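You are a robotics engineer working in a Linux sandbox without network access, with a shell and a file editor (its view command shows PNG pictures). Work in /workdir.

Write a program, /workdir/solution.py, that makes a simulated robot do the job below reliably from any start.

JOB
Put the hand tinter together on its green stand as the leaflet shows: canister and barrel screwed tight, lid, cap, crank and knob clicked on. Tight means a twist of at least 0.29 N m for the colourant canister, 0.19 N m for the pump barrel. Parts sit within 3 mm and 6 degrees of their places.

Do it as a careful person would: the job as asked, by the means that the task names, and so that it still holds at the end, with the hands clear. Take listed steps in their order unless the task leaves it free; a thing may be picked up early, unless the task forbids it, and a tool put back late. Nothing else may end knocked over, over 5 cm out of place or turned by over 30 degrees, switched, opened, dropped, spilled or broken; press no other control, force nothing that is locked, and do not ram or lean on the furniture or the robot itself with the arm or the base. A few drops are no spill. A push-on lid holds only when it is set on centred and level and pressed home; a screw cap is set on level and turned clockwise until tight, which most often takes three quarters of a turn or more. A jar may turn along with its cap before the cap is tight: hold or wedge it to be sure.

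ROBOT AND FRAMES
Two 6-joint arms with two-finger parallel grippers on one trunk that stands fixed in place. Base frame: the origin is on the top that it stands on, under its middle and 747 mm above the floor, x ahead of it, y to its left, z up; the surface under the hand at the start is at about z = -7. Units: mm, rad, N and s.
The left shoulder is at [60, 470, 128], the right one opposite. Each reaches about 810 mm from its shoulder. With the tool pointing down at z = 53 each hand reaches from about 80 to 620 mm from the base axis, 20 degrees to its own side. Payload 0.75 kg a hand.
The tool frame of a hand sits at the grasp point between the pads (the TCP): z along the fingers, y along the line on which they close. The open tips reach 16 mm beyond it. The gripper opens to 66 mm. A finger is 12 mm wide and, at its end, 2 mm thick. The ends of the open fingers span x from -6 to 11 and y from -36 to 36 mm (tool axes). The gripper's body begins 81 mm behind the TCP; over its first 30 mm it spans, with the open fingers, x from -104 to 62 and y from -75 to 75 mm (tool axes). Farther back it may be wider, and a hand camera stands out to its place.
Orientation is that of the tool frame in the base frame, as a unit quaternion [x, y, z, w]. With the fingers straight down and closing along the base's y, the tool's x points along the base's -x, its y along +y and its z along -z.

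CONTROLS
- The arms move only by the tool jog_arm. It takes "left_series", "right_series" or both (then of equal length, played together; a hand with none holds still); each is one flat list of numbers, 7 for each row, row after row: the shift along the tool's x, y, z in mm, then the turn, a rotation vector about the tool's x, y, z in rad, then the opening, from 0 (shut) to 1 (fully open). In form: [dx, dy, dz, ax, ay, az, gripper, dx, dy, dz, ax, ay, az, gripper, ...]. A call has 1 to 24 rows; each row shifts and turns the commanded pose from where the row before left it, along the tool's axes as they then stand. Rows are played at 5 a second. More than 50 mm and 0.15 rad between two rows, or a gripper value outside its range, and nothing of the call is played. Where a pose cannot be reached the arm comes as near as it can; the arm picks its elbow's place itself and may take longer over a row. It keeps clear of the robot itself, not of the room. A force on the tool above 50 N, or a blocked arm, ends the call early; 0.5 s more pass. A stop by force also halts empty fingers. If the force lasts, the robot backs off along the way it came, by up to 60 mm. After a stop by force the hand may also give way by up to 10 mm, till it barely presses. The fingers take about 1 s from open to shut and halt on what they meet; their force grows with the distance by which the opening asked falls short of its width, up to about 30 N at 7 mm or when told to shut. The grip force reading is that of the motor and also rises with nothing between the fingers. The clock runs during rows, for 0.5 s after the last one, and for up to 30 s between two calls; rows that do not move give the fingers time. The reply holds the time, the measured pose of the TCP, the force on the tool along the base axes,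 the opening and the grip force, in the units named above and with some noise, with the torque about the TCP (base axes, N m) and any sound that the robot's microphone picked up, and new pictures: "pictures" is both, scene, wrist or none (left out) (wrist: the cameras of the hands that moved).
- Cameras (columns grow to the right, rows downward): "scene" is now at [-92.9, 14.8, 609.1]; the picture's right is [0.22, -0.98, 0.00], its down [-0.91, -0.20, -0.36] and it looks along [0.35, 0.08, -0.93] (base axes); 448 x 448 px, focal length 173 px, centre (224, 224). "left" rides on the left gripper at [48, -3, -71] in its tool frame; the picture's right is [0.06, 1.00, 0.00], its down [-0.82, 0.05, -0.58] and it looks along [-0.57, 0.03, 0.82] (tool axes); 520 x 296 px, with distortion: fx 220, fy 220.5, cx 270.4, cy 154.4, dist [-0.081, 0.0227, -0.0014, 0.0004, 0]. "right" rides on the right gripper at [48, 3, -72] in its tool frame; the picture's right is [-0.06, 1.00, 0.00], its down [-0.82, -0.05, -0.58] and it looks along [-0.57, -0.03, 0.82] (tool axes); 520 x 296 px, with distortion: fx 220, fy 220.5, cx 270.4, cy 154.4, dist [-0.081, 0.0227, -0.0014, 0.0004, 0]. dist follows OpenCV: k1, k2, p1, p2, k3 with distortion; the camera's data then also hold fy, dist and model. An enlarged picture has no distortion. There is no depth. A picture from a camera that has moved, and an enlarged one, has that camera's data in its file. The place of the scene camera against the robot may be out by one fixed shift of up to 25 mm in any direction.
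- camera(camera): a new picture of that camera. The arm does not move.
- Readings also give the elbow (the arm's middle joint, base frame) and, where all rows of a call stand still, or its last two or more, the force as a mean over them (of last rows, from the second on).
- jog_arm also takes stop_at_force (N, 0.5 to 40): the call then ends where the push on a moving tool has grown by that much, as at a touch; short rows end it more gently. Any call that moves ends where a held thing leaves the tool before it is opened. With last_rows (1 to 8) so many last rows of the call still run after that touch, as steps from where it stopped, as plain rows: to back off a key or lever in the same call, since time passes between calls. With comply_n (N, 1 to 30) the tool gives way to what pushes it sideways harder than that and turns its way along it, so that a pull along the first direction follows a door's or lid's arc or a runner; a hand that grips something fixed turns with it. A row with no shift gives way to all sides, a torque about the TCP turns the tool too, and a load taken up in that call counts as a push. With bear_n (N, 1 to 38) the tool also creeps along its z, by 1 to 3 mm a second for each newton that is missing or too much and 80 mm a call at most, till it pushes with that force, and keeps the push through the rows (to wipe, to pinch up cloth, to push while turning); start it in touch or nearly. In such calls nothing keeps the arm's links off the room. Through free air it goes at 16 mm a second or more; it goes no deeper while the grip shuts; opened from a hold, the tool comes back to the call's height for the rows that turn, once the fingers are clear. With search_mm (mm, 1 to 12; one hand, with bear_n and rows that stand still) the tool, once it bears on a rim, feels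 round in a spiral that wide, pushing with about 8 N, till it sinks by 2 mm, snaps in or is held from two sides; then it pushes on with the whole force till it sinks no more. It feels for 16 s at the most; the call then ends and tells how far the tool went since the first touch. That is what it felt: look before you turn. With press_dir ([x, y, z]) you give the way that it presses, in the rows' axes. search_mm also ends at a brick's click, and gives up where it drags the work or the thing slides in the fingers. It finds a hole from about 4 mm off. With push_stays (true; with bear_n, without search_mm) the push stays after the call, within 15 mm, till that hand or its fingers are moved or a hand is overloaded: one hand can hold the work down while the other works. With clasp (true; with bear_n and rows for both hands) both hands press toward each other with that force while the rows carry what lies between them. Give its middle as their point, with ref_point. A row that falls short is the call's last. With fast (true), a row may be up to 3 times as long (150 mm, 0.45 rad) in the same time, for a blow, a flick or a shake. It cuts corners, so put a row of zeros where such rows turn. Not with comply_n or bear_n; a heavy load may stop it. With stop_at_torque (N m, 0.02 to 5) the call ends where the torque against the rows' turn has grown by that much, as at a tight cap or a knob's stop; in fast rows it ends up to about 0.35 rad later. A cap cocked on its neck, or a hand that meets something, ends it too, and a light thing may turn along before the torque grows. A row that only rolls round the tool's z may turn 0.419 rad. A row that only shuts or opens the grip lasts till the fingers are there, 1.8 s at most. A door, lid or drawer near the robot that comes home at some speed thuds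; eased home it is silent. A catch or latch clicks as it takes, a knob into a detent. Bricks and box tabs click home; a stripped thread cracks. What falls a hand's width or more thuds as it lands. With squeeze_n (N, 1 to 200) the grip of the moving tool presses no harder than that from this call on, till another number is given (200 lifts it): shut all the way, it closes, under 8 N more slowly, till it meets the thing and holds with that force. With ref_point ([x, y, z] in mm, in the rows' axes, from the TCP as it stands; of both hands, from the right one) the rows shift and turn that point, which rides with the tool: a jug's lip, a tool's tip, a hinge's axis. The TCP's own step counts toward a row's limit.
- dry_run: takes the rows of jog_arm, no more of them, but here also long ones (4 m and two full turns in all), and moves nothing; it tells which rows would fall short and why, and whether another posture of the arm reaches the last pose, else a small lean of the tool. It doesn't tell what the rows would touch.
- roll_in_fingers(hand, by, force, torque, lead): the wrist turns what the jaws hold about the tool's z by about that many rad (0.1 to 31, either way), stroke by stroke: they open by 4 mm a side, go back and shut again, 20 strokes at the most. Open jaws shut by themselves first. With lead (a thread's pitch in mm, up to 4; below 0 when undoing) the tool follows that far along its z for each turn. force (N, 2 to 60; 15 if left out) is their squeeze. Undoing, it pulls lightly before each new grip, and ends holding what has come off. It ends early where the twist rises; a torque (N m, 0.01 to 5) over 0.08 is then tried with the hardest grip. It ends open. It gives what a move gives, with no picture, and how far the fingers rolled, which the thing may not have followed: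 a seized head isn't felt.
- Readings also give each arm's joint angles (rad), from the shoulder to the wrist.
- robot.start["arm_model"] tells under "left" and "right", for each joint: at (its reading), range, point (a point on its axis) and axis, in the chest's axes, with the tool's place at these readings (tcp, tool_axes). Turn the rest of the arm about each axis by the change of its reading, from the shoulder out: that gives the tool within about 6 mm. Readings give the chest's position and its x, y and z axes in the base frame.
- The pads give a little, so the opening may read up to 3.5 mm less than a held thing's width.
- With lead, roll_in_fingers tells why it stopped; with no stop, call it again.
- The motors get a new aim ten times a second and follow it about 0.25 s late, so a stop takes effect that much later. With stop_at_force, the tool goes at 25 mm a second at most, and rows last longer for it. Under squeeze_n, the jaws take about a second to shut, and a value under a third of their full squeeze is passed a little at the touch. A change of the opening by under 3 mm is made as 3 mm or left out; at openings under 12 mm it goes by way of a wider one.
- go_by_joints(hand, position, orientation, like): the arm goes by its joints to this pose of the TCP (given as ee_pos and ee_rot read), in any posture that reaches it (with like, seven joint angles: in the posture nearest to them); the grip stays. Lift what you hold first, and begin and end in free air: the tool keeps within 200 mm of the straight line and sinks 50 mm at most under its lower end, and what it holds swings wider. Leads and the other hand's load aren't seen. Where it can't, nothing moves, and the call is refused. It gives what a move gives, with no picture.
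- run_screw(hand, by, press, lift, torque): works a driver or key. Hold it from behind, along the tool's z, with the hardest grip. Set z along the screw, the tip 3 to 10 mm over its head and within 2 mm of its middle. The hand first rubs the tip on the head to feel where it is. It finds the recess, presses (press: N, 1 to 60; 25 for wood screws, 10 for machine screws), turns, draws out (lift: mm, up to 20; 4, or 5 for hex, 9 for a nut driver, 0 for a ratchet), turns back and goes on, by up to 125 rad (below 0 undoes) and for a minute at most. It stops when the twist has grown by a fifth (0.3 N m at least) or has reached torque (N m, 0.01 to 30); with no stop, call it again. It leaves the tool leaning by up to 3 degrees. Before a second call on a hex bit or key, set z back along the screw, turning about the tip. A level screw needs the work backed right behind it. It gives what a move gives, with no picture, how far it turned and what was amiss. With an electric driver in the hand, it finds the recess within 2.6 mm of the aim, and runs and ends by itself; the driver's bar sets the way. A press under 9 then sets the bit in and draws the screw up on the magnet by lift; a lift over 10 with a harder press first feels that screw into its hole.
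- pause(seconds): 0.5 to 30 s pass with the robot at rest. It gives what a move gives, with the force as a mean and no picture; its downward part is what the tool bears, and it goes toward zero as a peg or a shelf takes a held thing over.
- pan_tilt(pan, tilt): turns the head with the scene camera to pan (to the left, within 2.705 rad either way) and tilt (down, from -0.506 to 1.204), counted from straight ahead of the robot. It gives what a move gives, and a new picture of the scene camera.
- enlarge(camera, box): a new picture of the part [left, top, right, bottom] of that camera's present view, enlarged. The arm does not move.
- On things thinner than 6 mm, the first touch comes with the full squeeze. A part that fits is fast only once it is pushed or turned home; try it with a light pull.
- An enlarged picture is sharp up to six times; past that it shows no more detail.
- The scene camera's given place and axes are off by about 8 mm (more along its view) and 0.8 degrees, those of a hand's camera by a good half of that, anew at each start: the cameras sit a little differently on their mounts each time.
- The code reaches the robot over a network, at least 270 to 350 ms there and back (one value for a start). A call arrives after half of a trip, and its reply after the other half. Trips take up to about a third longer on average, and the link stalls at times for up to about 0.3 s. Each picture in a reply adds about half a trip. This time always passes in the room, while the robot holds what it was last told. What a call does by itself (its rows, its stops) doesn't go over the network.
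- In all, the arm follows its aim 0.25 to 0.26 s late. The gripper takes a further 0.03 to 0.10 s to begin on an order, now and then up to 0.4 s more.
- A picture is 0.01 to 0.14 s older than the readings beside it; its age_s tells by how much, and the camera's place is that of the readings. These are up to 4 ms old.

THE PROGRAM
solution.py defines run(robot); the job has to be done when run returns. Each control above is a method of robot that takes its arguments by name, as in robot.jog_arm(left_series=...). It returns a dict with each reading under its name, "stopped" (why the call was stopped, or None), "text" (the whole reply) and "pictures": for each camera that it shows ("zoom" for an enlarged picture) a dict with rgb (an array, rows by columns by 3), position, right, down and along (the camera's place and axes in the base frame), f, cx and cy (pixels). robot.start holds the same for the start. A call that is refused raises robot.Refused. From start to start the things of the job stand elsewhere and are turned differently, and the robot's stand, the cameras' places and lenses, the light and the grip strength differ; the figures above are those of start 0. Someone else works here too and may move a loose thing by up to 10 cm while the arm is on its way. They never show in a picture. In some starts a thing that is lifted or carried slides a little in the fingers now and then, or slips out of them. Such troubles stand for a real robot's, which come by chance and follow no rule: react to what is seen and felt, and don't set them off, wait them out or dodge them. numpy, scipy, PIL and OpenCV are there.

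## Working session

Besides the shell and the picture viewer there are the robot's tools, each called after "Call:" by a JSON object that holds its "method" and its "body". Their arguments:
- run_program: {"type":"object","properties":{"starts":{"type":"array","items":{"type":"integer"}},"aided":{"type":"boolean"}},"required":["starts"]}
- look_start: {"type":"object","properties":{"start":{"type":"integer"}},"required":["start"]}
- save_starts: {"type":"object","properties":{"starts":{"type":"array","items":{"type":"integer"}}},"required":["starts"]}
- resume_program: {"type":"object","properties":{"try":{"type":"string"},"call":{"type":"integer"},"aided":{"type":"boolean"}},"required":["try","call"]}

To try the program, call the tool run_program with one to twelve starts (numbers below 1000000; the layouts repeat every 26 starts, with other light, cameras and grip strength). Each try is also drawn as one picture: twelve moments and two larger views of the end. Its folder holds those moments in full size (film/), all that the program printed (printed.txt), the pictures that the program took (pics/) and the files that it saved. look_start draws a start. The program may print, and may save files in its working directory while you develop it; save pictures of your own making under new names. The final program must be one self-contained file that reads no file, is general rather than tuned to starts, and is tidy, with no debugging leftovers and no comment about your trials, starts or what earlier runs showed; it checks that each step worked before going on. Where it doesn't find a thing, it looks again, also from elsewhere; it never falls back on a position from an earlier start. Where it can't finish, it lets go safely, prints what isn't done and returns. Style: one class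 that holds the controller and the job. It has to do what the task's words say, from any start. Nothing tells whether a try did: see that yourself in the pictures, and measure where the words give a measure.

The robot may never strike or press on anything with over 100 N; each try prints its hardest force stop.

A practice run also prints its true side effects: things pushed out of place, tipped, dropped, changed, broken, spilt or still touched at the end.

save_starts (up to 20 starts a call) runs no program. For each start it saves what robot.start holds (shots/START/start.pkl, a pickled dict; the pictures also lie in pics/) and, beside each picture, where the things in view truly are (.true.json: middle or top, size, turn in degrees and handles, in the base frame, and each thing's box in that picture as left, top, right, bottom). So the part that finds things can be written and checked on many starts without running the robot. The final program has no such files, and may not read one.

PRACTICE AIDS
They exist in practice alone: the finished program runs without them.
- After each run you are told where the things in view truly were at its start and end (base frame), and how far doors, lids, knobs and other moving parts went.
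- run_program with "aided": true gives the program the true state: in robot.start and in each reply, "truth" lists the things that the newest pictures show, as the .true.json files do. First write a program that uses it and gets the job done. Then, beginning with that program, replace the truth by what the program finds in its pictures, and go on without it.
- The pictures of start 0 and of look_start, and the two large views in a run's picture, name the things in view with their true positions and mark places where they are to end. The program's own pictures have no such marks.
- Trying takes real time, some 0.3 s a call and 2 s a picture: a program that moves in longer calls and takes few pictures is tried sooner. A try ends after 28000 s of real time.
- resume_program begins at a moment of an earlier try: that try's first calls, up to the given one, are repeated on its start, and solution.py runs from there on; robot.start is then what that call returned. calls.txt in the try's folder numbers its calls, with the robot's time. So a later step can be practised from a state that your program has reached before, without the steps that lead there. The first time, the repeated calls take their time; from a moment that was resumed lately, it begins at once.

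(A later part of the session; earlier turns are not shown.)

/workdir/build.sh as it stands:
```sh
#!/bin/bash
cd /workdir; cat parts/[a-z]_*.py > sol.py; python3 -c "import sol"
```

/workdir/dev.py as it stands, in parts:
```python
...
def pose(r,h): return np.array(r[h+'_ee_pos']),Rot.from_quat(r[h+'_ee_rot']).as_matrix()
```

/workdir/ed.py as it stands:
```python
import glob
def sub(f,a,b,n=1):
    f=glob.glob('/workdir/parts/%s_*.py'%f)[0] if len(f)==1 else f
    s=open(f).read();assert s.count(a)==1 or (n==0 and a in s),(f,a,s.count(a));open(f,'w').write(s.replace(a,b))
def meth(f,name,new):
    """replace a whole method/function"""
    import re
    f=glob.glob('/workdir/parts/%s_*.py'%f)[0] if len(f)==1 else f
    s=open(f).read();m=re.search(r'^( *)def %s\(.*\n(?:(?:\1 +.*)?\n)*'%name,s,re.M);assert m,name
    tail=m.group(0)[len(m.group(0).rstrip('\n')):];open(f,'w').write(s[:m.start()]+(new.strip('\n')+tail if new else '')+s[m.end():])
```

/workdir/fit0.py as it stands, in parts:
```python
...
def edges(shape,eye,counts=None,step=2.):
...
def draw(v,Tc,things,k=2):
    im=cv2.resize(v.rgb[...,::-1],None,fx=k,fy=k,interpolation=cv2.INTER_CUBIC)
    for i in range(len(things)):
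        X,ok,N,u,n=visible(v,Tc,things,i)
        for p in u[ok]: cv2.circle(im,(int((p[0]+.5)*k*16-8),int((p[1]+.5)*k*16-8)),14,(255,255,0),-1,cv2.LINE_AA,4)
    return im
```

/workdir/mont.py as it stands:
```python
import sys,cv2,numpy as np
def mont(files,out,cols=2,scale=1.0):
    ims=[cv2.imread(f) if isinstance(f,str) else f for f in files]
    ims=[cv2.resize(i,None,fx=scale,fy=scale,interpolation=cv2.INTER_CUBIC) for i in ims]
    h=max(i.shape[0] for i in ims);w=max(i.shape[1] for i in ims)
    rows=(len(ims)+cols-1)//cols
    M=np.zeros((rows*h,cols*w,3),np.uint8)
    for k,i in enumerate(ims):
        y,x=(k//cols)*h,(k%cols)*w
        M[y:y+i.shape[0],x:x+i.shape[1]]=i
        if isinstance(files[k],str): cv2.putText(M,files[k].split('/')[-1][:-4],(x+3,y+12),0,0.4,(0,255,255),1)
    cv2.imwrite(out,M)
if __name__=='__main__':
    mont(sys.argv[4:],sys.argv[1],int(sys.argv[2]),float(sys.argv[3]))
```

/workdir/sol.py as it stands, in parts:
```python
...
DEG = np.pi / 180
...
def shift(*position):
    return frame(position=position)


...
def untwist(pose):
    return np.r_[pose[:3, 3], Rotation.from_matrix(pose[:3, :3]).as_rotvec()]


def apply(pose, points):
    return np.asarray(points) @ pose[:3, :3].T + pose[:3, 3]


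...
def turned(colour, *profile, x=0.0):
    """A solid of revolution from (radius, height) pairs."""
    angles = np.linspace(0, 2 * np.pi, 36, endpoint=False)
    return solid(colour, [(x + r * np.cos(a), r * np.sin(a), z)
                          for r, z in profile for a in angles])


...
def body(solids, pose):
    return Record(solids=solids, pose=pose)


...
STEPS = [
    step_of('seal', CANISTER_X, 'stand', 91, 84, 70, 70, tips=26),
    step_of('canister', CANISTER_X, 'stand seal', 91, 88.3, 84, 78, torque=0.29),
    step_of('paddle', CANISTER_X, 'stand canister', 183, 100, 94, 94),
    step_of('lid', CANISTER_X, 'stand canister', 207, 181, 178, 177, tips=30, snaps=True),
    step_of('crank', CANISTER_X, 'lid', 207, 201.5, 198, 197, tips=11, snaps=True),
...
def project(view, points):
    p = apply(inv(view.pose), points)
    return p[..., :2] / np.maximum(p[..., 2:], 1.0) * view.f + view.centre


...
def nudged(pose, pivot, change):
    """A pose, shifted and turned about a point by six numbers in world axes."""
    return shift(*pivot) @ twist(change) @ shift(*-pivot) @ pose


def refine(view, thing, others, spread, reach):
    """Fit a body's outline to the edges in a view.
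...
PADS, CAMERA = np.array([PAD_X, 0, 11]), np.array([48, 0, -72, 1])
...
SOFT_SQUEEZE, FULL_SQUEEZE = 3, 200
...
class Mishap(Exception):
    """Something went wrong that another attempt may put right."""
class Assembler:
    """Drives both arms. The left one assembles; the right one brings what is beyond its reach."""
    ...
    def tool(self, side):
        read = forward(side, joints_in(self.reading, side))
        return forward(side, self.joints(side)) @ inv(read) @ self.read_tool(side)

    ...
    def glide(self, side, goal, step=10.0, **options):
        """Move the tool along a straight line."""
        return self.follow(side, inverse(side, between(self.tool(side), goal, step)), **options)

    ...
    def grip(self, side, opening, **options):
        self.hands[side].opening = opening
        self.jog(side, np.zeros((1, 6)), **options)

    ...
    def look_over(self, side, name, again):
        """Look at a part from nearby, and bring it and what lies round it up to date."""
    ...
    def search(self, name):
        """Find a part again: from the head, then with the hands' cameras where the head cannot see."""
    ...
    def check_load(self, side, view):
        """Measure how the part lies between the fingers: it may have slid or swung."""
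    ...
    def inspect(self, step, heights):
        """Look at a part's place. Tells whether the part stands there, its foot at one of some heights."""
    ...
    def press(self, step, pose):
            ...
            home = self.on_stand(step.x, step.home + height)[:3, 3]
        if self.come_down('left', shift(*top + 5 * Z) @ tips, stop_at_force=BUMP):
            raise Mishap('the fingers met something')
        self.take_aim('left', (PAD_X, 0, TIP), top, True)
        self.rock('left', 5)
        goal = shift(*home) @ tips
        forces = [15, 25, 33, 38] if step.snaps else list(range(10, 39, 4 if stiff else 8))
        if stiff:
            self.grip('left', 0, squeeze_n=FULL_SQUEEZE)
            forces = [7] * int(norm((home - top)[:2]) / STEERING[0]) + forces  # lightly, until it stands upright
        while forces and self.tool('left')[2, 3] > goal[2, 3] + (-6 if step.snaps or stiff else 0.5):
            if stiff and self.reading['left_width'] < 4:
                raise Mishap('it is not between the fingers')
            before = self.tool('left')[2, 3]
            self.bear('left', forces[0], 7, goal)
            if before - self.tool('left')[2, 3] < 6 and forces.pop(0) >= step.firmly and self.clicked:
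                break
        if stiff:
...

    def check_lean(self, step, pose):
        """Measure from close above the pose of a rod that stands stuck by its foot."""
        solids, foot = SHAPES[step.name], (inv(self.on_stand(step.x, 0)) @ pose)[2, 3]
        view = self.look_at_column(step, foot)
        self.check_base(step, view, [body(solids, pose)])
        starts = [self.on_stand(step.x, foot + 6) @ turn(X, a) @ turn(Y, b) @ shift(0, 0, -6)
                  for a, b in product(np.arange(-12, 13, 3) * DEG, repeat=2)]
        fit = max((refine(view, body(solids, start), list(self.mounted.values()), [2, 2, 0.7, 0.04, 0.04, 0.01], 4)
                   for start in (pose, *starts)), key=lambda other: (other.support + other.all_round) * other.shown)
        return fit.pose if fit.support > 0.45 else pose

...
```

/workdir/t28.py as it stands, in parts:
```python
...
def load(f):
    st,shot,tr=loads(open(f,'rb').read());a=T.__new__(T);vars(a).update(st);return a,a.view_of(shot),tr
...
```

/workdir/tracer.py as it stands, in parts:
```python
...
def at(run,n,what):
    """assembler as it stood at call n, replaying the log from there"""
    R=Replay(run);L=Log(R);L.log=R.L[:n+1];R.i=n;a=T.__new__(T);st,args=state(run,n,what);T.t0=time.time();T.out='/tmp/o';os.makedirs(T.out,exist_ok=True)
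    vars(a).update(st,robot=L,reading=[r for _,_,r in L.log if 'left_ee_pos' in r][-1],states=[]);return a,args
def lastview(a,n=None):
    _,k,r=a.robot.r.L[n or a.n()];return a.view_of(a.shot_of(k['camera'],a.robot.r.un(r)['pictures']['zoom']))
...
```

```bash
cd /workdir; awk '/STEP plunger/{p=1} p' runs/071_start5021/trace.txt | grep -E 'load|base|take|While' | sed 's/  */ /g' | cut -c1-120 | head -14
cat > t51.py <<'E'
import re,pickle,sys
for run in sys.argv[1:]:
    s=open(f'runs/{run}/trace.txt').read();s=s[s.find('STEP plunger'):];L=pickle.load(open(f'runs/{run}/log.pkl','rb'));print(run)
    for n,h in re.findall(r'(\d+) t\d+ +drive (\S+) 9:\d+/\d+\n',s)[:8]:
        n=int(n);print('  ',h,' '.join('%.1f/%.0f'%(r['left_ee_pos'][2]-L[n][2]['left_ee_pos'][2],r['left_wrist_force'][2]) for _,k,r in L[n-4:n+5] if 'left_ee_pos' in r))
E
./py t51.py 071_start5021 071_start55 071_start88 059_start118 060_start132 057_start107; ls runs/071_start5021/v*load.jpg runs/071_start55/v*load.jpg runs/071_start88/v*load.jpg
```

```text
 231 t532 take left score 4.2 slant 40 site 82 w 10.8 [ 320.8 -113.1 92.6]
 234 t538 load r0.96 sh0.70 [-5.6 0.7 -5. ] [-0. 2.6 0.2]
 234 t538 base s0.00 sh0.00 [0. 0. 0.]
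 298 t619 load r0.96 sh0.74 [-0.9 -0.5 0.5] [-0.2 2. 0.6]
 298 t619 base s0.00 sh0.00 [0. 0. 0.]
 368 t706 load r0.98 sh0.74 [-0.1 0.1 0.7] [-0. 0. 0.2]
 368 t706 base s0.00 sh0.00 [0. 0. 0.]
While fitting the plunger: it does not go in
 450 t820 base s0.71 sh0.36 [-0. -0.2 -0.3]
 468 t847 take left score 7.3 slant 15 site 82 w 10.7 [187.6 -99.9 90. ]
 471 t852 load r1.00 sh0.91 [-0.1 0.4 0.2] [ 0. 0.2 -0. ]
 471 t852 base s0.88 sh0.41 [-0.3 -0.1 -0.5]
 493 t888 base s0.81 sh0.49 [-0.3 -0.2 -0.4]
 497 t899 base s0.68 sh0.49 [-0.8 0.5 -0.2]
071_start5021
071_start55
071_start88
059_start118
   165.1 4.8/-1 0.2/-3 -0.1/2 0.2/3 0.0/11 0.2/-2 1.7/-2 3.8/-3 3.6/-1
   165.0 2.1/-1 0.8/0 0.2/2 0.0/2 0.0/11 0.1/-2 3.0/-2 3.4/1 3.3/-1
   164.9 1.7/-2 0.2/-0 -0.7/1 -0.8/3 0.0/12 0.1/-4 2.7/-4 3.2/-3 3.6/-3
   165.0 4.1/-3 0.9/-2 0.1/1 0.0/1 0.0/11 0.2/-0 5.0/-1 5.4/1 5.3/1
   165.0 1.5/-2 -0.3/-2 -0.2/1 -0.2/2 0.0/12 0.2/-0 3.1/-3 4.5/-2 4.3/-2
   164.9 1.7/-2 0.4/-1 0.4/-0 -0.1/5 0.0/12 0.5/-2 3.8/1 26.5/-3 24.6/1
060_start132
   164.9 3.8/-1 3.8/-1 3.5/1 3.0/1 0.0/7 0.8/-3 4.3/1 4.3/-1 4.3/-1
   164.8 3.0/1 0.2/1 0.1/3 0.1/5 0.0/9 0.0/2 1.0/-3 4.6/-3 1.2/-3
   164.7 1.3/-3 0.1/2 0.1/3 0.1/4 0.0/10 0.0/2 2.9/-1 4.4/1 4.5/-0
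   164.6 4.8/0 1.2/-1 0.2/2 0.2/3 0.0/8 0.0/-1 2.7/-0 3.7/1 3.7/1
057_start107
   163.4 6.0/-1 3.9/-1 3.8/-1 2.7/-0 0.0/7 0.1/1 3.7/-3 5.7/-1 5.4/-2
   163.3 5.4/-1 5.4/-1 5.4/0 4.5/0 0.0/11 0.0/-1 5.9/0 5.3/0 5.5/-1
runs/071_start5021/v0083_load.jpg
runs/071_start5021/v0117_load.jpg
runs/071_start5021/v0234_load.jpg
runs/071_start5021/v0298_load.jpg
runs/071_start5021/v0368_load.jpg
runs/071_start5021/v0471_load.jpg
runs/071_start55/v0085_load.jpg
runs/071_start55/v0119_load.jpg
runs/071_start55/v0197_load.jpg
runs/071_start55/v0270_load.jpg
runs/071_start55/v0345_load.jpg
runs/071_start55/v0441_load.jpg
runs/071_start55/v0514_load.jpg
runs/071_start55/v0581_load.jpg
runs/071_start55/v0648_load.jpg
runs/071_start55/v0667_load.jpg
runs/071_start88/v0088_load.jpg
runs/071_start88/v0122_load.jpg
runs/071_start88/v0198_load.jpg
runs/071_start88/v0274_load.jpg
runs/071_start88/v0371_load.jpg
runs/071_start88/v0439_load.jpg
runs/071_start88/v0514_load.jpg
runs/071_start88/v0567_load.jpg
```

```bash
cd /workdir; python3 mont.py /tmp/m.png 2 1 runs/071_start5021/v0234_load.jpg runs/071_start55/v0270_load.jpg runs/071_start88/v0198_load.jpg runs/069_start5021/v0193_load.jpg
```

```text
(no output)
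```

View /tmp/m.png

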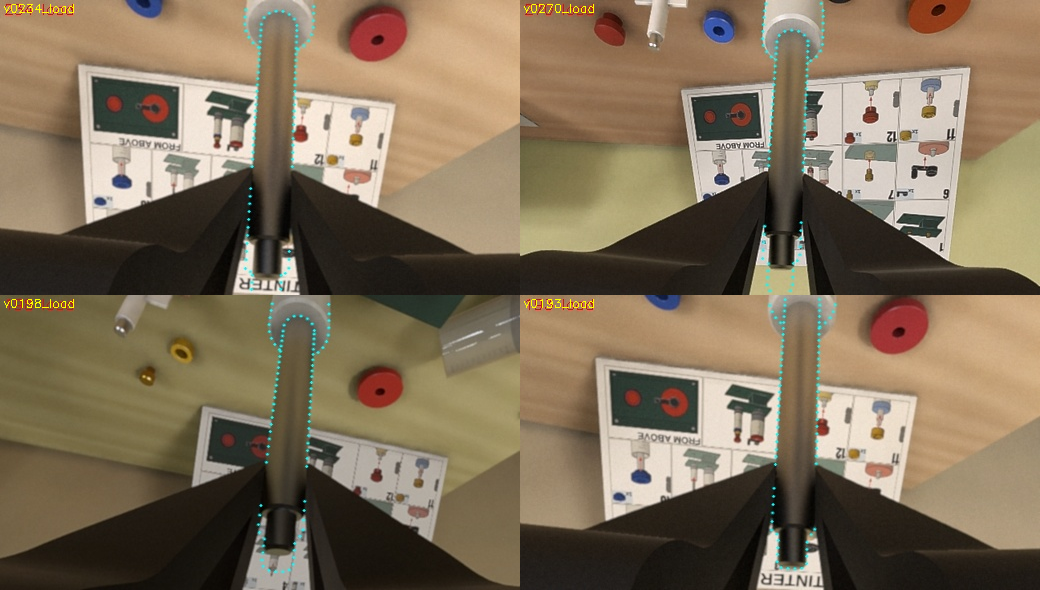

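```bash
cd /workdir
cat > t52.py <<'E'
import sys,tracer,sol
from tracer import *
for arg in sys.argv[1:]:
    run,n=arg.split('@');n=int(n);a,_=at(run,n,'check_load');v=lastview(a);l=a.hands['left'].load;old=l.pose;F=[];r=sol.refine
    def spy(*x): F.append(r(*x));return F[-1]
    sol.refine=spy;Assembler.check_load(a,'left',v);sol.refine=r;print(arg,len(F))
    seen=[];k=0
    for f in sorted(F,key=lambda f:-f.rating):
        d=(inv(old)@f.pose)[:3,3];s=round(d[2]/2)
        if s in seen: continue
        seen.append(s);print('   foot',d,'rot',untwist(f.pose@inv(old))[3:]/DEG,'r%.2f s%.2f a%.2f sh%.2f'%(f.rating,f.support,f.all_round,f.shown))
        if k<4:
            im=draw(v,[body(l.solids,a.tool('left')@f.pose)],1,others=False)
            for p,g in zip(project(v,apply(a.tool('left')@f.pose,f.edges.points)),f.edges.agree):
                if g<.4: cv2.circle(im,tuple(int(x) for x in p*im.shape[1]/v.size[0]),2,(0,0,255),-1)
            cv2.imwrite('/tmp/o/c%s_%d.jpg'%(run[9:],k),im)
        k+=1
        if k>5: break
E
./py t52.py 071_start5021@234 071_start55@197 071_start88@198 059_start118@645; python3 mont.py /tmp/m.png 3 0.85 /tmp/o/c5021_[012].jpg /tmp/o/c55_[012].jpg /tmp/o/c88_[012].jpg /tmp/o/c118_[012].jpg; grep -n 'def outline' -A42 sol.py | cut -c1-170
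```

```text
071_start5021@234 63
   foot [-0.2 -2.7  7.5] rot [-0.   2.6  0.2] r0.96 s0.79 a0.72 sh0.70
   foot [-1.5  2.4  2.9] rot [ 0.  -1.6 -0. ] r0.94 s0.73 a0.65 sh0.75
   foot [-0.5 -1.5  6.5] rot [-0.   1.6  0.2] r0.93 s0.79 a0.67 sh0.70
   foot [-0.9  0.3 -2.2] rot [-0.   0.3  0. ] r0.91 s0.71 a0.61 sh0.69
   foot [ 0.3 -4.8  9.7] rot [-0.1  4.   0.3] r0.90 s0.74 a0.73 sh0.68
   foot [-0.8 -0.2 -0.5] rot [-0.   0.5  0.1] r0.88 s0.71 a0.53 sh0.71
071_start55@197 63
   foot [ 0.4 -2.6  3.4] rot [ 0.1  1.8 -0.3] r1.04 s0.75 a0.79 sh0.75
   foot [0.7 0.8 0.4] rot [ 0.2 -0.5 -0.5] r0.93 s0.65 a0.65 sh0.81
   foot [ 0.8  3.2 -1.3] rot [ 0.2 -2.4 -0.6] r0.93 s0.64 a0.70 sh0.81
   foot [ 0.3 -5.9  6.3] rot [ 0.1  4.1 -0.2] r0.92 s0.74 a0.71 sh0.73
   foot [ 0.3 -1.  -6.2] rot [ 0.1  0.5 -0.2] r0.64 s0.58 a0.46 sh0.75
   foot [  0.1 -13.4 -16.7] rot [-0.   9.5  0.1] r0.60 s0.62 a0.54 sh0.54
071_start88@198 63
   foot [ 0.5 -1.4  2.5] rot [0.  0.6 0.1] r0.88 s0.67 a0.60 sh0.85
   foot [-0.2  2.6 -3.1] rot [ 0.2 -2.1 -0. ] r0.87 s0.64 a0.65 sh0.85
   foot [ 1.1 -4.6  6.7] rot [-0.1  3.   0.3] r0.82 s0.69 a0.62 sh0.82
   foot [ 1.  -4.  -2.6] rot [-0.1  2.5  0.3] r0.81 s0.68 a0.53 sh0.80
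   foot [ 0.6 -1.9 -5.3] rot [-0.   1.4  0.2] r0.77 s0.66 a0.55 sh0.80
   foot [ 0.3  0.1 -0.6] rot [ 0.1 -0.7  0. ] r0.77 s0.64 a0.45 sh0.85
059_start118@645 63
   foot [-0.4 -3.7  0.2] rot [-0.3  2.9  0.7] r0.93 s0.73 a0.61 sh0.64
   foot [-0.8 -1.9  6.3] rot [-0.3  1.1  0.7] r0.83 s0.70 a0.62 sh0.73
   foot [-1.3  0.7  3.4] rot [-0.2 -0.3  0.6] r0.83 s0.67 a0.57 sh0.73
   foot [-1.2 -0.6 -2. ] rot [-0.3  0.8  0.7] r0.83 s0.69 a0.51 sh0.66
   foot [-0.1 -4.7 10.5] rot [-0.3  3.5  0.8] r0.78 s0.67 a0.64 sh0.67
   foot [-1.5  2.2  2.4] rot [-0.2 -1.6  0.4] r0.77 s0.62 a0.51 sh0.75
357:def outline(view, thing, others, step=4.0):
358-    """Points of a body's outline that show in a view, with outward normals."""
359-    eye, bodies = view.pose[:3, 3], [*map(opaque, (thing, *others)), *view.hidden_by]
360-    points, normals, total = [np.zeros((0, 3))], [np.zeros((0, 2))], 0
361-    for s in thing.solids:
362-        flat = project(view, apply(thing.pose, s.corners))
363-        ring = cv2.convexHull(flat.astype(np.float32), returnPoints=False)[:, 0]
364-        side = flat[np.roll(ring, -1)] - flat[ring]
365-        ends = np.r_[0, np.cumsum(norm(side, axis=1))]
366-        at = np.arange(step / 2, ends[-1], max(step, ends[-1] / 400))
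367-        i = np.searchsorted(ends, at) - 1
368-        share = ((at - ends[i]) / (ends[i + 1] - ends[i]))[:, None]
369-        p = s.corners[ring[i]] * (1 - share) + s.corners[np.roll(ring, -1)[i]] * share
370-        n = unit(side[i, ::-1] * [1, -1])
371-        world = apply(thing.pose, p)
372-        pixels, far = project(view, world), norm(world - eye, axis=1)
373-        beyond = rays_of(view, pixels + 2 * n)
374-        depth, colour = cast(bodies[:1], eye, beyond, skip=s)
375-        own = (colour != s.colour) & (depth > far - 1.5)
376-        total += own.sum()
377-        own &= in_picture(view, pixels)
378-        for way in (beyond, rays_of(view, pixels - 2 * n)):
379-            depth, colour = cast(bodies[1:], eye, way[own])
380-            own[own] = (colour != s.colour) & (depth > far[own] - 1.5)
381-        points.append(p[own])
382-        normals.append(n[own])
383-    points = np.vstack(points)
384-    return Record(points=points, normals=np.vstack(normals), shown=len(points) / max(total, 1))
385-
386-
387-def find_edges(view, pixels, normals, reach):
388-    """Along each normal: the offset to the likeliest edge, and its strength."""
389-    step = 0.5 if reach < 8 else 1.0
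390-    offsets = np.arange(-reach - 3, reach + 3.01, step)
391-    profile = 0
392-    for aside in (-1.5, 0, 1.5):
393-        p = (pixels + aside * normals[:, ::-1] * [1, -1])[:, None] + normals[:, None] * offsets[:, None]
394-        profile = profile + cv2.remap(view.tone, p.astype(np.float32), None, cv2.INTER_LINEAR,
395-                                      borderMode=cv2.BORDER_REPLICATE) / 3
396-    slope = norm(gaussian_filter1d(profile, 1 / step, axis=1, order=1), axis=2) / step
397-    inner, at = slope[:, 1:-1], offsets[1:-1]
398-    peaks = (inner > slope[:, :-2]) & (inner >= slope[:, 2:]) & (abs(at) <= reach)
399-    merit = peaks * np.sqrt(inner) * np.exp(-0.5 * (at / reach) ** 2)
```

View /tmp/m.png

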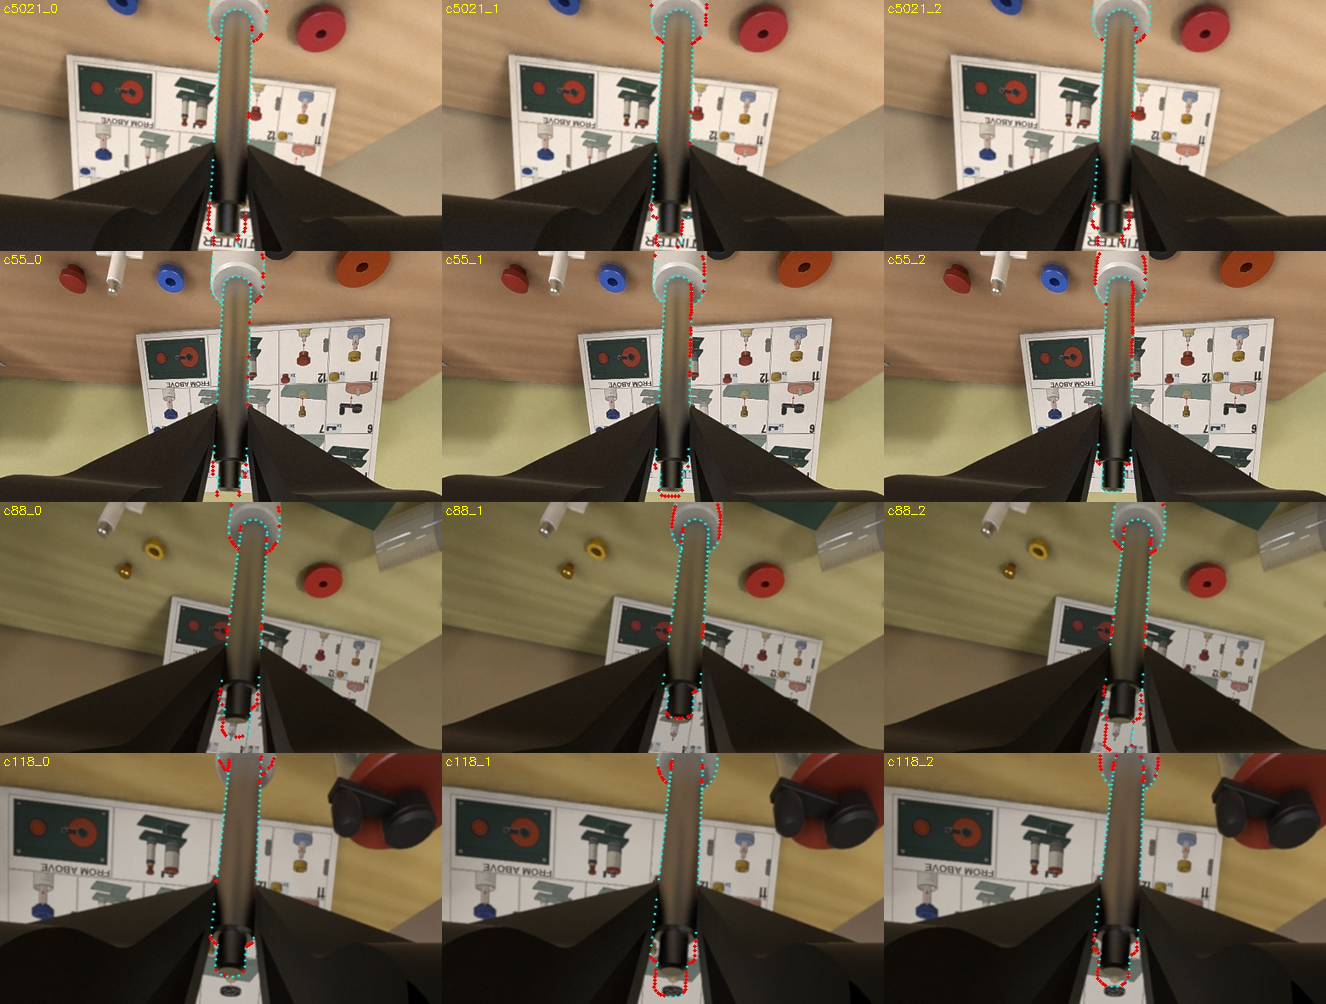

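```bash
cd /workdir; nproc; cat > t53.py <<'E'
import sys,tracer,sol,re
from tracer import *
D=[]
for f in sorted(glob.glob('runs/0[67]*/trace.txt')):
    s=open(f).read();i=s.find('STEP plunger');m=re.search(r'(\d+) t\d+ +load',s[i:]) if i>0 else None
    if not m: continue
    run=f[5:-10];n=int(m.group(1))
    try: a,_=at(run,n,'check_load');v=lastview(a)
    except Exception as e: continue
    tool=a.tool('left');local=Record(**vars(v));local.pose,local.hidden_by=inv(tool)@v.pose,[body(v.shot.fingers,np.eye(4))]
    D.append((run,n,local,a.hands['left'].load.pose))
pickle.dump(D,open('/tmp/pl.pkl','wb'));print(len(D))
E
./py t53.py
cat > t54.py <<'E'
import sys,pickle
from sol import *
D=pickle.load(open('/tmp/pl.pkl','rb'))
def model(h=14,r=11.5,rr=6,sh=96,rt=4,L=106,ch=0):
    return [turned('white',(r-1,0),(r,1),(r,h-ch-.01),(r-ch,h)),turned('steel',(rr,h),(rr,sh)),turned('steel',(rt,sh),(rt,L-1),(rt-1,L))]
def score(**k):
    m=model(**k);o=[]
    for run,n,v,p in D:
        f=max((refine(v,body(m,nudged(p@shift(0,0,s),PADS,np.r_[0,0,0,w*DEG*Y])),[],[1.8,.8,1.8,.02,.05,.04],3.5) for s,w in((0,0),(-2,-2),(2,2),(-2,2),(2,-2))),key=lambda f:f.support+f.all_round)
        o.append((f.support,f.all_round,(inv(p)@f.pose)[2,3]))
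    o=np.array(o);print(k,'s%.3f a%.3f dz %.1f'%tuple(o.mean(0)),'sd %.1f'%o[:,2].std(),flush=True)
for k in sys.argv[1:]: score(**eval('dict(%s)'%k))
E
(./py t54.py "" h=12 h=16 h=18 r=11 r=12 ch=1 > /tmp/a.txt & ./py t54.py rr=5.75 rr=6.25 sh=94 sh=95 sh=94,L=104 rt=3.7 h=16,ch=1 > /tmp/b.txt; wait); cat /tmp/a.txt /tmp/b.txt
```

```text
2
33
{} s0.752 a0.698 dz -0.2 sd 1.3
{'h': 12} s0.748 a0.692 dz -0.4 sd 1.0
{'h': 16} s0.756 a0.688 dz -0.0 sd 1.3
{'h': 18} s0.799 a0.741 dz 0.7 sd 1.3
{'r': 11} s0.715 a0.685 dz -0.1 sd 1.1
{'r': 12} s0.775 a0.697 dz 0.1 sd 1.3
{'ch': 1} s0.753 a0.705 dz -0.0 sd 1.3
{'rr': 5.75} s0.732 a0.685 dz 0.7 sd 1.5
{'rr': 6.25} s0.690 a0.661 dz -0.5 sd 1.2
{'sh': 94} s0.756 a0.697 dz 0.1 sd 1.0
{'sh': 95} s0.762 a0.721 dz 0.1 sd 1.3
{'sh': 94, 'L': 104} s0.756 a0.697 dz 1.4 sd 1.0
{'rt': 3.7} s0.735 a0.681 dz 0.0 sd 1.4
{'h': 16, 'ch': 1} s0.755 a0.707 dz 0.1 sd 1.2
```

```bash
cd /workdir; (./py t54.py h=17 h=19 h=20 h=18,ch=1 h=18,ch=.5 h=19,ch=1 h=18,r=11.8 > /tmp/a.txt & ./py t54.py h=18,sh=95 h=18,sh=97 h=18,rt=4.2 h=18,r=11.8,ch=1 h=20,ch=1 h=18,L=107 h=18,r=11.2 > /tmp/b.txt; wait); cat /tmp/a.txt /tmp/b.txt; python3 - <<'E'
from PIL import Image
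import glob
fs=sorted(glob.glob('/workdir/runs/071_start145/v*load.jpg'));print(fs)
E
cat > /tmp/x.py <<'E'
import pickle
from sol import *
D=pickle.load(open('/tmp/pl.pkl','rb'));T=[]
for run,n,v,p in D:
    c=project(v,apply(p,np.array([[0,0,9.]])))[0].astype(int)
    if c[1]>52 and len(T)<6: T.append(cv2.resize(v.shot.picture['rgb'][c[1]-50:c[1]+50,c[0]-50:c[0]+50,::-1],None,fx=3.5,fy=3.5,interpolation=cv2.INTER_CUBIC))
cv2.imwrite('/tmp/m.png',np.vstack([np.hstack(T[:3]),np.hstack(T[3:])]))
E
./py /tmp/x.py; sed -n 250,258p sol.py
```

```text
{'h': 17} s0.765 a0.699 dz 0.4 sd 1.2
{'h': 19} s0.841 a0.806 dz 0.1 sd 1.0
{'h': 20} s0.869 a0.853 dz -0.3 sd 0.9
{'h': 18, 'ch': 1} s0.782 a0.729 dz 0.7 sd 1.3
{'h': 18, 'ch': 0.5} s0.791 a0.735 dz 1.1 sd 1.4
{'h': 19, 'ch': 1} s0.822 a0.786 dz 0.5 sd 1.4
{'h': 18, 'r': 11.8} s0.855 a0.802 dz -0.1 sd 1.0
{'h': 18, 'sh': 95} s0.811 a0.761 dz 0.5 sd 1.3
{'h': 18, 'sh': 97} s0.789 a0.732 dz 1.2 sd 1.2
{'h': 18, 'rt': 4.2} s0.777 a0.728 dz 0.9 sd 1.5
{'h': 18, 'r': 11.8, 'ch': 1} s0.841 a0.792 dz 0.2 sd 1.1
{'h': 20, 'ch': 1} s0.860 a0.852 dz -0.1 sd 0.9
{'h': 18, 'L': 107} s0.796 a0.745 dz 0.8 sd 1.6
{'h': 18, 'r': 11.2} s0.732 a0.689 dz 0.1 sd 1.3
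['/workdir/runs/071_start145/v0078_load.jpg', '/workdir/runs/071_start145/v0108_load.jpg', '/workdir/runs/071_start145/v0187_load.jpg', '/workdir/runs/071_start145/v0263_load.jpg', '/workdir/runs/071_start145/v0330_load.jpg', '/workdir/runs/071_start145/v0354_load.jpg', '/workdir/runs/071_start145/v0356_load.jpg']
    return kind_of(RACK + [s for name in names for s in moved(RACKED[name].solids, RACK_PLACES[name])],
                   'white', 25, 0.62, 0, step=4)


STAND_KIND = kind_of(STAND, 'green', 80, 0.9, 0, step=6)
LEAFLET_KIND = kind_of(LEAFLET, 'white', 250, 0.8, 0, step=4, sweep=60)
RACKED = {'paddle': kind_of(SHAPES['paddle'], 'white', 30, 0.7, 0, step=8, sweep=90),
          'plunger': kind_of([turned('white', (1, 0), (11, 16), (11, 16.2)), *SHAPES['plunger'][1:]], 'white', 18, 0.6, 0)}
RACK_KINDS = {names: rack_with(*names) for names in (('paddle', 'plunger'), ('plunger',), ('paddle',))}
```

View /tmp/m.png

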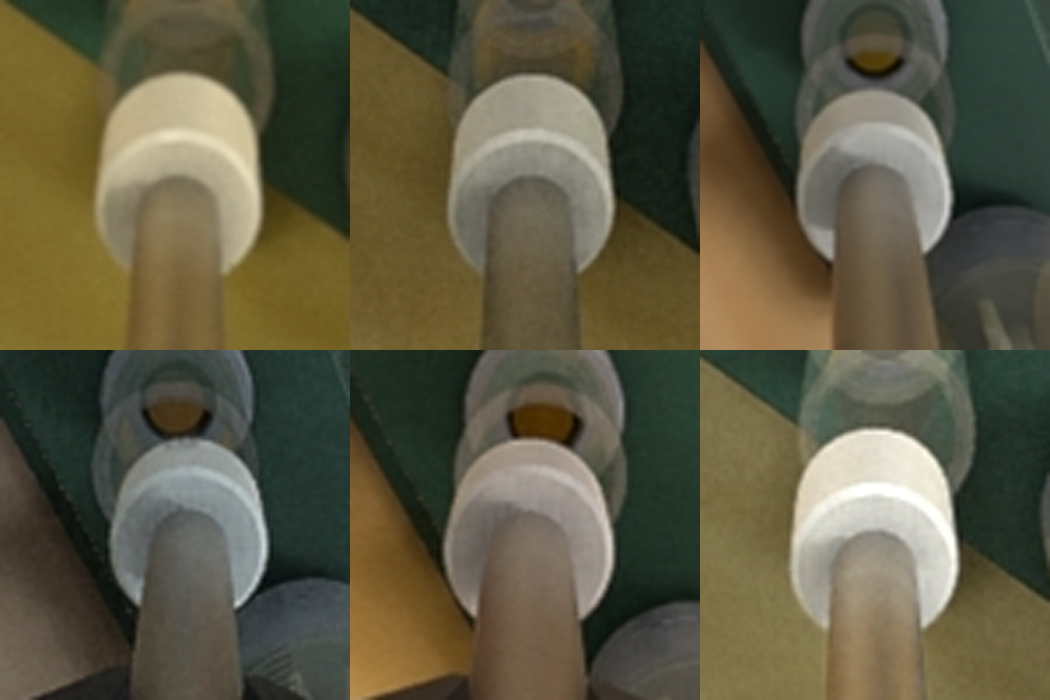

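```bash
cd /workdir; (./py t54.py h=21 h=22 h=21,ch=1 h=20,r=11.7,ch=1 h=20,r=11.8,ch=1 h=20,r=11.7,ch=.5 > /tmp/a.txt & ./py t54.py h=20,r=11.7,ch=1,sh=95.5 h=20,r=11.7,ch=1,sh=95 h=20,r=12,ch=1 h=19,r=11.8,ch=1 h=21,r=11.7,ch=1 h=20,r=11.7,ch=1,rt=3.85 > /tmp/b.txt; wait); cat /tmp/a.txt /tmp/b.txt; sed -n 202,232p sol.py; sed -n 259,282p sol.py; sed -n 826,836p sol.py
```

```text
{'h': 21} s0.862 a0.833 dz -0.3 sd 1.2
{'h': 22} s0.836 a0.790 dz -1.0 sd 1.3
{'h': 21, 'ch': 1} s0.868 a0.848 dz -0.2 sd 0.9
{'h': 20, 'r': 11.7, 'ch': 1} s0.889 a0.874 dz -0.2 sd 0.9
{'h': 20, 'r': 11.8, 'ch': 1} s0.885 a0.866 dz -0.2 sd 1.0
{'h': 20, 'r': 11.7, 'ch': 0.5} s0.885 a0.866 dz -0.2 sd 0.9
{'h': 20, 'r': 11.7, 'ch': 1, 'sh': 95.5} s0.901 a0.894 dz 0.1 sd 0.9
{'h': 20, 'r': 11.7, 'ch': 1, 'sh': 95} s0.902 a0.895 dz 0.1 sd 1.0
{'h': 20, 'r': 12, 'ch': 1} s0.857 a0.823 dz -1.2 sd 1.3
{'h': 19, 'r': 11.8, 'ch': 1} s0.881 a0.863 dz -0.1 sd 1.0
{'h': 21, 'r': 11.7, 'ch': 1} s0.868 a0.833 dz -0.6 sd 1.3
{'h': 20, 'r': 11.7, 'ch': 1, 'rt': 3.85} s0.886 a0.867 dz 0.2 sd 0.9
POLE = [turned('black', (56, -10), (56, 60)), turned('black', (40, 60), (40, 125)),
        solid('black', corners_of([turned('black', (22, 100), (22, 110)), turned('black', (18, 490), (18, 500), x=-120)]))]
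POLE_GUARD = [solid('', corners_of([turned('', (45, 110), (45, 120)), turned('', (45, 520), (90, 660), x=-120)]))]
WALL = [box('', (0, 500), (-1500, 1500), (-100, 1200))]
ARM_PLATE = [box('slate', (-215, 106), (-106, 106), (-3, 0))]
ARM_FOOT = [box('black', (-215, 45), (-106, 106), (-12, 0)), box('black', (-200, 0), (-55, 55), (0, 70)),
            turned('black', (102, 0), (102, 22), (78, 30)), turned('black', (78, 0), (78, 80), (62, 160))]

SHAPES = {
    'seal': [turned('black', (18, 0), (19, 1), (19, 7), (18, 8))],
    'canister': [turned('grey', (27, 0), (28, 1), (28, 35.5)), turned('clear', (28, 35.5), (28, 105))],
    'paddle': [turned('white', (4.5, 0), (6, 1.5), (6, 103)), turned('steel', (4, 103), (4, 112), (3, 113)),
               box('white', (-21, 21), (-1.5, 1.5), (27, 44)), box('white', (-21, 21), (-1.5, 1.5), (51.5, 68.5))],
    'lid': [turned('red', (23, 0), (24.5, 1.5), (24.5, 7)), turned('red', (28, 7), (29, 8), (29, 16), (28, 17))],
    'crank': [turned('black', (11, 0), (11, 15), (9.5, 16.5)), box('black', (0, 39), (-5, 5), (0.5, 5.5)),
              turned('black', (3.5, 5.5), (6, 12), (6, 24), (4, 27), x=35)],
    'valve': [turned('brass', (3.5, 0), (5, 1.5), (5, 13)), turned('brass', (8, 13), (8, 22.5), (6.5, 24))],
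    'barrel': [turned('grey', (17, 0), (18, 1), (18, 30)), turned('clear', (15, 30), (15, 95))],
    'plunger': [turned('white', (10.5, 0), (11.5, 1), (11.5, 14)), turned('steel', (6, 14), (6, 96)),
                turned('steel', (4, 96), (4, 105), (3, 106))],
    'cap': [turned('blue', (10, 0), (11.5, 1.5), (11.5, 7)), turned('blue', (16, 7), (17, 8), (17, 16.3), (16, 17.3))],
    'collar': [turned('yellow', (11, 0), (12, 1), (12, 13), (11, 14))],
    'knob': [turned('red', (9, 0), (10, 1), (10, 12)), turned('red', (10, 12), (15, 15), (15, 23), (11, 26))],
}


def resting(solids, tilt, roll=0, spin=0):
    """The pose in which solids, turned by so many degrees, touch the ground."""
    pose = turn(Y, tilt * DEG) @ turn(X, roll * DEG) @ turn(Z, spin * DEG)
    return shift(0, 0, -apply(pose, corners_of(solids))[:, 2].min()) @ pose

KINDS = {
    'seal': kind_of(SHAPES['seal'], 'black', 30, 0.95, 0, 90),
    'canister': kind_of(SHAPES['canister'], 'grey', 45, 0.6, 0, 90, 180, step=8),
    'paddle': kind_of(SHAPES['paddle'], 'white', 35, 0.7, 0, (90, 0, 78), (90, 0, 102), step=8),
    'lid': kind_of(SHAPES['lid'], 'red', 50, 0.8, 0, 90, 180),
    'crank': kind_of(SHAPES['crank'], 'black', 30, 0.87, 0, (8, 90), (8, -90)),
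    'valve': kind_of(SHAPES['valve'], 'brass', 17, 0.9, 0, 90, 180, step=20),
    'barrel': kind_of(SHAPES['barrel'], 'grey', 32, 0.62, 0, 92.6, 180, step=8),
    'plunger': kind_of(SHAPES['plunger'], 'white', 20, 0.7, 0, 93.8, step=5),
    'cap': kind_of(SHAPES['cap'], 'blue', 30, 0.8, 0, 49, 90, 180, step=20),
    'collar': kind_of(SHAPES['collar'], 'yellow', 23, 0.9, 0, 90, step=20),
    'knob': kind_of(SHAPES['knob'], 'red', 28, 0.85, 0, 70, 90, 180, step=20),
}


def step_of(name, x, on, entry, caught, rest, home, torque=0.0, tips=0.0, snaps=False, firmly=0):
    """A step of the leaflet. The part goes at x, on the things named. By the height of its foot: it may
    touch them from entry on, can be let go once it is caught, and comes to rest. Then it is screwed
    home with a torque, or, if it snaps or sticks, pressed home with the fingertips so far apart,
    and at least so firmly."""
    return Record(name=name, x=x, on=on.split(), entry=entry, caught=caught, rest=rest, home=home,
                  torque=torque, tips=tips, snaps=snaps, firmly=firmly, height=corners_of(SHAPES[name])[:, 2].max())


    'canister': [(56, 80, 6), (56, 58, 6), (56, 36, 6), (56, 18, 6)],
    'paddle': [(12, 97, 4), (12, 98, 1.5), (12, 80, 3), (12, 13, 3)],
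    'lid': [(58, 12, 4.5), (58, 13, 2), (58, 11, 1)],
    'crank': [(22, 10.5, 4), (22, 12.5, 2)],
    'valve': [(16, 18.5, 4), (16, 19, 2), (16, 16.5, 1.5)],
    'barrel': [(30, 75, 6), (30, 52, 6), (36, 18, 5), (30, 80, 3), (30, 52, 3)],
    'plunger': [(12, 82, 4), (12, 80, 2), (12, 50, 3), (23, 7, 3)],
    'cap': [(34, 12.5, 4.5), (34, 13, 2), (34, 11, 1)],
    'collar': [(24, 7.5, 4), (24, 9, 2.5)],
    'knob': [(30, 19, 4), (30, 19, 2)],
}
```

```bash
cd /workdir; cp sol.py /tmp/sol_prev.py; cat > e2.py <<'E'
from ed import *
sub('b',"""[turned('white', (10.5, 0), (11.5, 1), (11.5, 14)), turned('steel', (6, 14), (6, 96)),
                turned('steel', (4, 96), (4, 105), (3, 106))]""","""[turned('white', (10.7, 0), (11.7, 1), (11.7, 19), (10.7, 20)), turned('steel', (6, 20), (6, 95.5)),
                turned('steel', (4, 95.5), (4, 105), (3, 106))]""")
sub('b',"turned('white', (1, 0), (11, 16), (11, 16.2))","turned('white', (1, 0), (11.7, 16), (11, 20))")
sub('b',"'white', 20, 0.7, 0, 93.8,","'white', 20, 0.78, 0, 94.2,")
sub('e',"(93.8,)","(94.2,)")
sub('h',"""            self.grip('left', 0, squeeze_n=FULL_SQUEEZE)
            forces = [7]""","""            self.take_end(step, shift(*top) @ tips)
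            forces = [7]""")
sub('h',"""    def check_lean(""",'''    def take_end(self, step, tool):
        """Shut the fingers on the thin end of a rod. Their width tells whether they are too high or too low."""
        for _ in range(4):
            self.grip('left', 0, squeeze_n=FULL_SQUEEZE)
            width = self.reading['left_width']
            if 4 < width < 9:
                return
            self.grip('left', step.tips)
            self.glide('left', shift(0, 0, (self.tool('left') - tool)[2, 3] + (-5 if width < 9 else 5)) @ tool, 2.5)
        raise Mishap('it is not between the fingers')

    def check_lean(''')
E
python3 e2.py; ./build.sh; cat > t55.py <<'E'
import sys,tracer,sol,re
from tracer import *
step=[s for s in STEPS if s.name=='plunger'][0]
for run in sys.argv[1:]:
    s=open(f'runs/{run}/trace.txt').read();print(run)
    for n,what,args,_ in pickle.load(open(f'runs/{run}/states.pkl','rb')):
        if what in('inspect','look_over','check_lean') and 'plunger' in [x for x in args if isinstance(x,str)]:
            old=re.search(r'^ *%d t\d+ +((inspect|look|LEAN).*)'%(n+1),s,re.M);print('  OLD    ',old and old.group(1))
            a,_=at(run,n,what);a.say=lambda *x:None if 'base' in x[0] else print('  new  ',*x)
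            try:
                if what=='inspect': a.inspect(step,args[1])
                elif what=='look_over': a.look_over(*args)
                else: p=a.check_lean(step,args[1]);print('  new lean',p[:2,2]/DEG)
            except End: pass
E
(timeout 280 ./py t55.py 071_start133 071_start88 066_start140 > /tmp/a.txt 2>&1 & timeout 280 ./py t55.py 071_start85 066_start141 066_start142 > /tmp/b.txt 2>&1; wait); cat /tmp/a.txt /tmp/b.txt | sed 's/  */ /g' | cut -c1-130
```

```text
071_start133
 OLD look plunger r1.21 moved [-3.1 -0.2 0. ] tilt 0 sunk 4.0
Traceback (most recent call last):
 File "/workdir/t55.py", line 12, in <module>
 elif what=='look_over': a.look_over(*args)
 ~~~~~~~~~~~^^^^^^^
 File "/workdir/tracer.py", line 65, in look_over
 s.keep('look_over',side,name,r);old=s.loose[name].place;super().look_over(side,name,r);f=s.loose.get(name)
 ~~~~~~^^^^^^^^^^^^^^^^^^^^^^^^^
 File "/workdir/tracer.py", line 54, in keep
 def keep(s,what,*a): s.states.append((s.n(),what,a,dumps({k:slim(v) for k,v in vars(s).items() if k not in('robot','states','read
 ~~~~~^^^^^^^^^^^^^^^^^^^^^^^^^^^^^^^^^^^^^^^^^^^^^^^^^^^^^^^^^^^^^^^^^^^^^^^^^^^^^^^^^^^^^^^^^^^
 File "/workdir/tracer.py", line 48, in dumps
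 def dumps(o): b=io.BytesIO();Pk(b).dump(o);return b.getvalue()
 ~~~~~~~~~~^^^
_pickle.PicklingError: Can't pickle <function <lambda> at 0x7f3f16893b00>: attribute lookup <lambda> on __main__ failed
071_start85
 OLD look plunger r1.21 moved [ 0.5 -0. 0. ] tilt 0 sunk 4.0
Traceback (most recent call last):
 File "/workdir/t55.py", line 12, in <module>
 elif what=='look_over': a.look_over(*args)
 ~~~~~~~~~~~^^^^^^^
 File "/workdir/tracer.py", line 65, in look_over
 s.keep('look_over',side,name,r);old=s.loose[name].place;super().look_over(side,name,r);f=s.loose.get(name)
 ~~~~~~^^^^^^^^^^^^^^^^^^^^^^^^^
 File "/workdir/tracer.py", line 54, in keep
 def keep(s,what,*a): s.states.append((s.n(),what,a,dumps({k:slim(v) for k,v in vars(s).items() if k not in('robot','states','read
 ~~~~~^^^^^^^^^^^^^^^^^^^^^^^^^^^^^^^^^^^^^^^^^^^^^^^^^^^^^^^^^^^^^^^^^^^^^^^^^^^^^^^^^^^^^^^^^^^
 File "/workdir/tracer.py", line 48, in dumps
 def dumps(o): b=io.BytesIO();Pk(b).dump(o);return b.getvalue()
 ~~~~~~~~~~^^^
_pickle.PicklingError: Can't pickle <function <lambda> at 0x7f701c893b00>: attribute lookup <lambda> on __main__ failed
```

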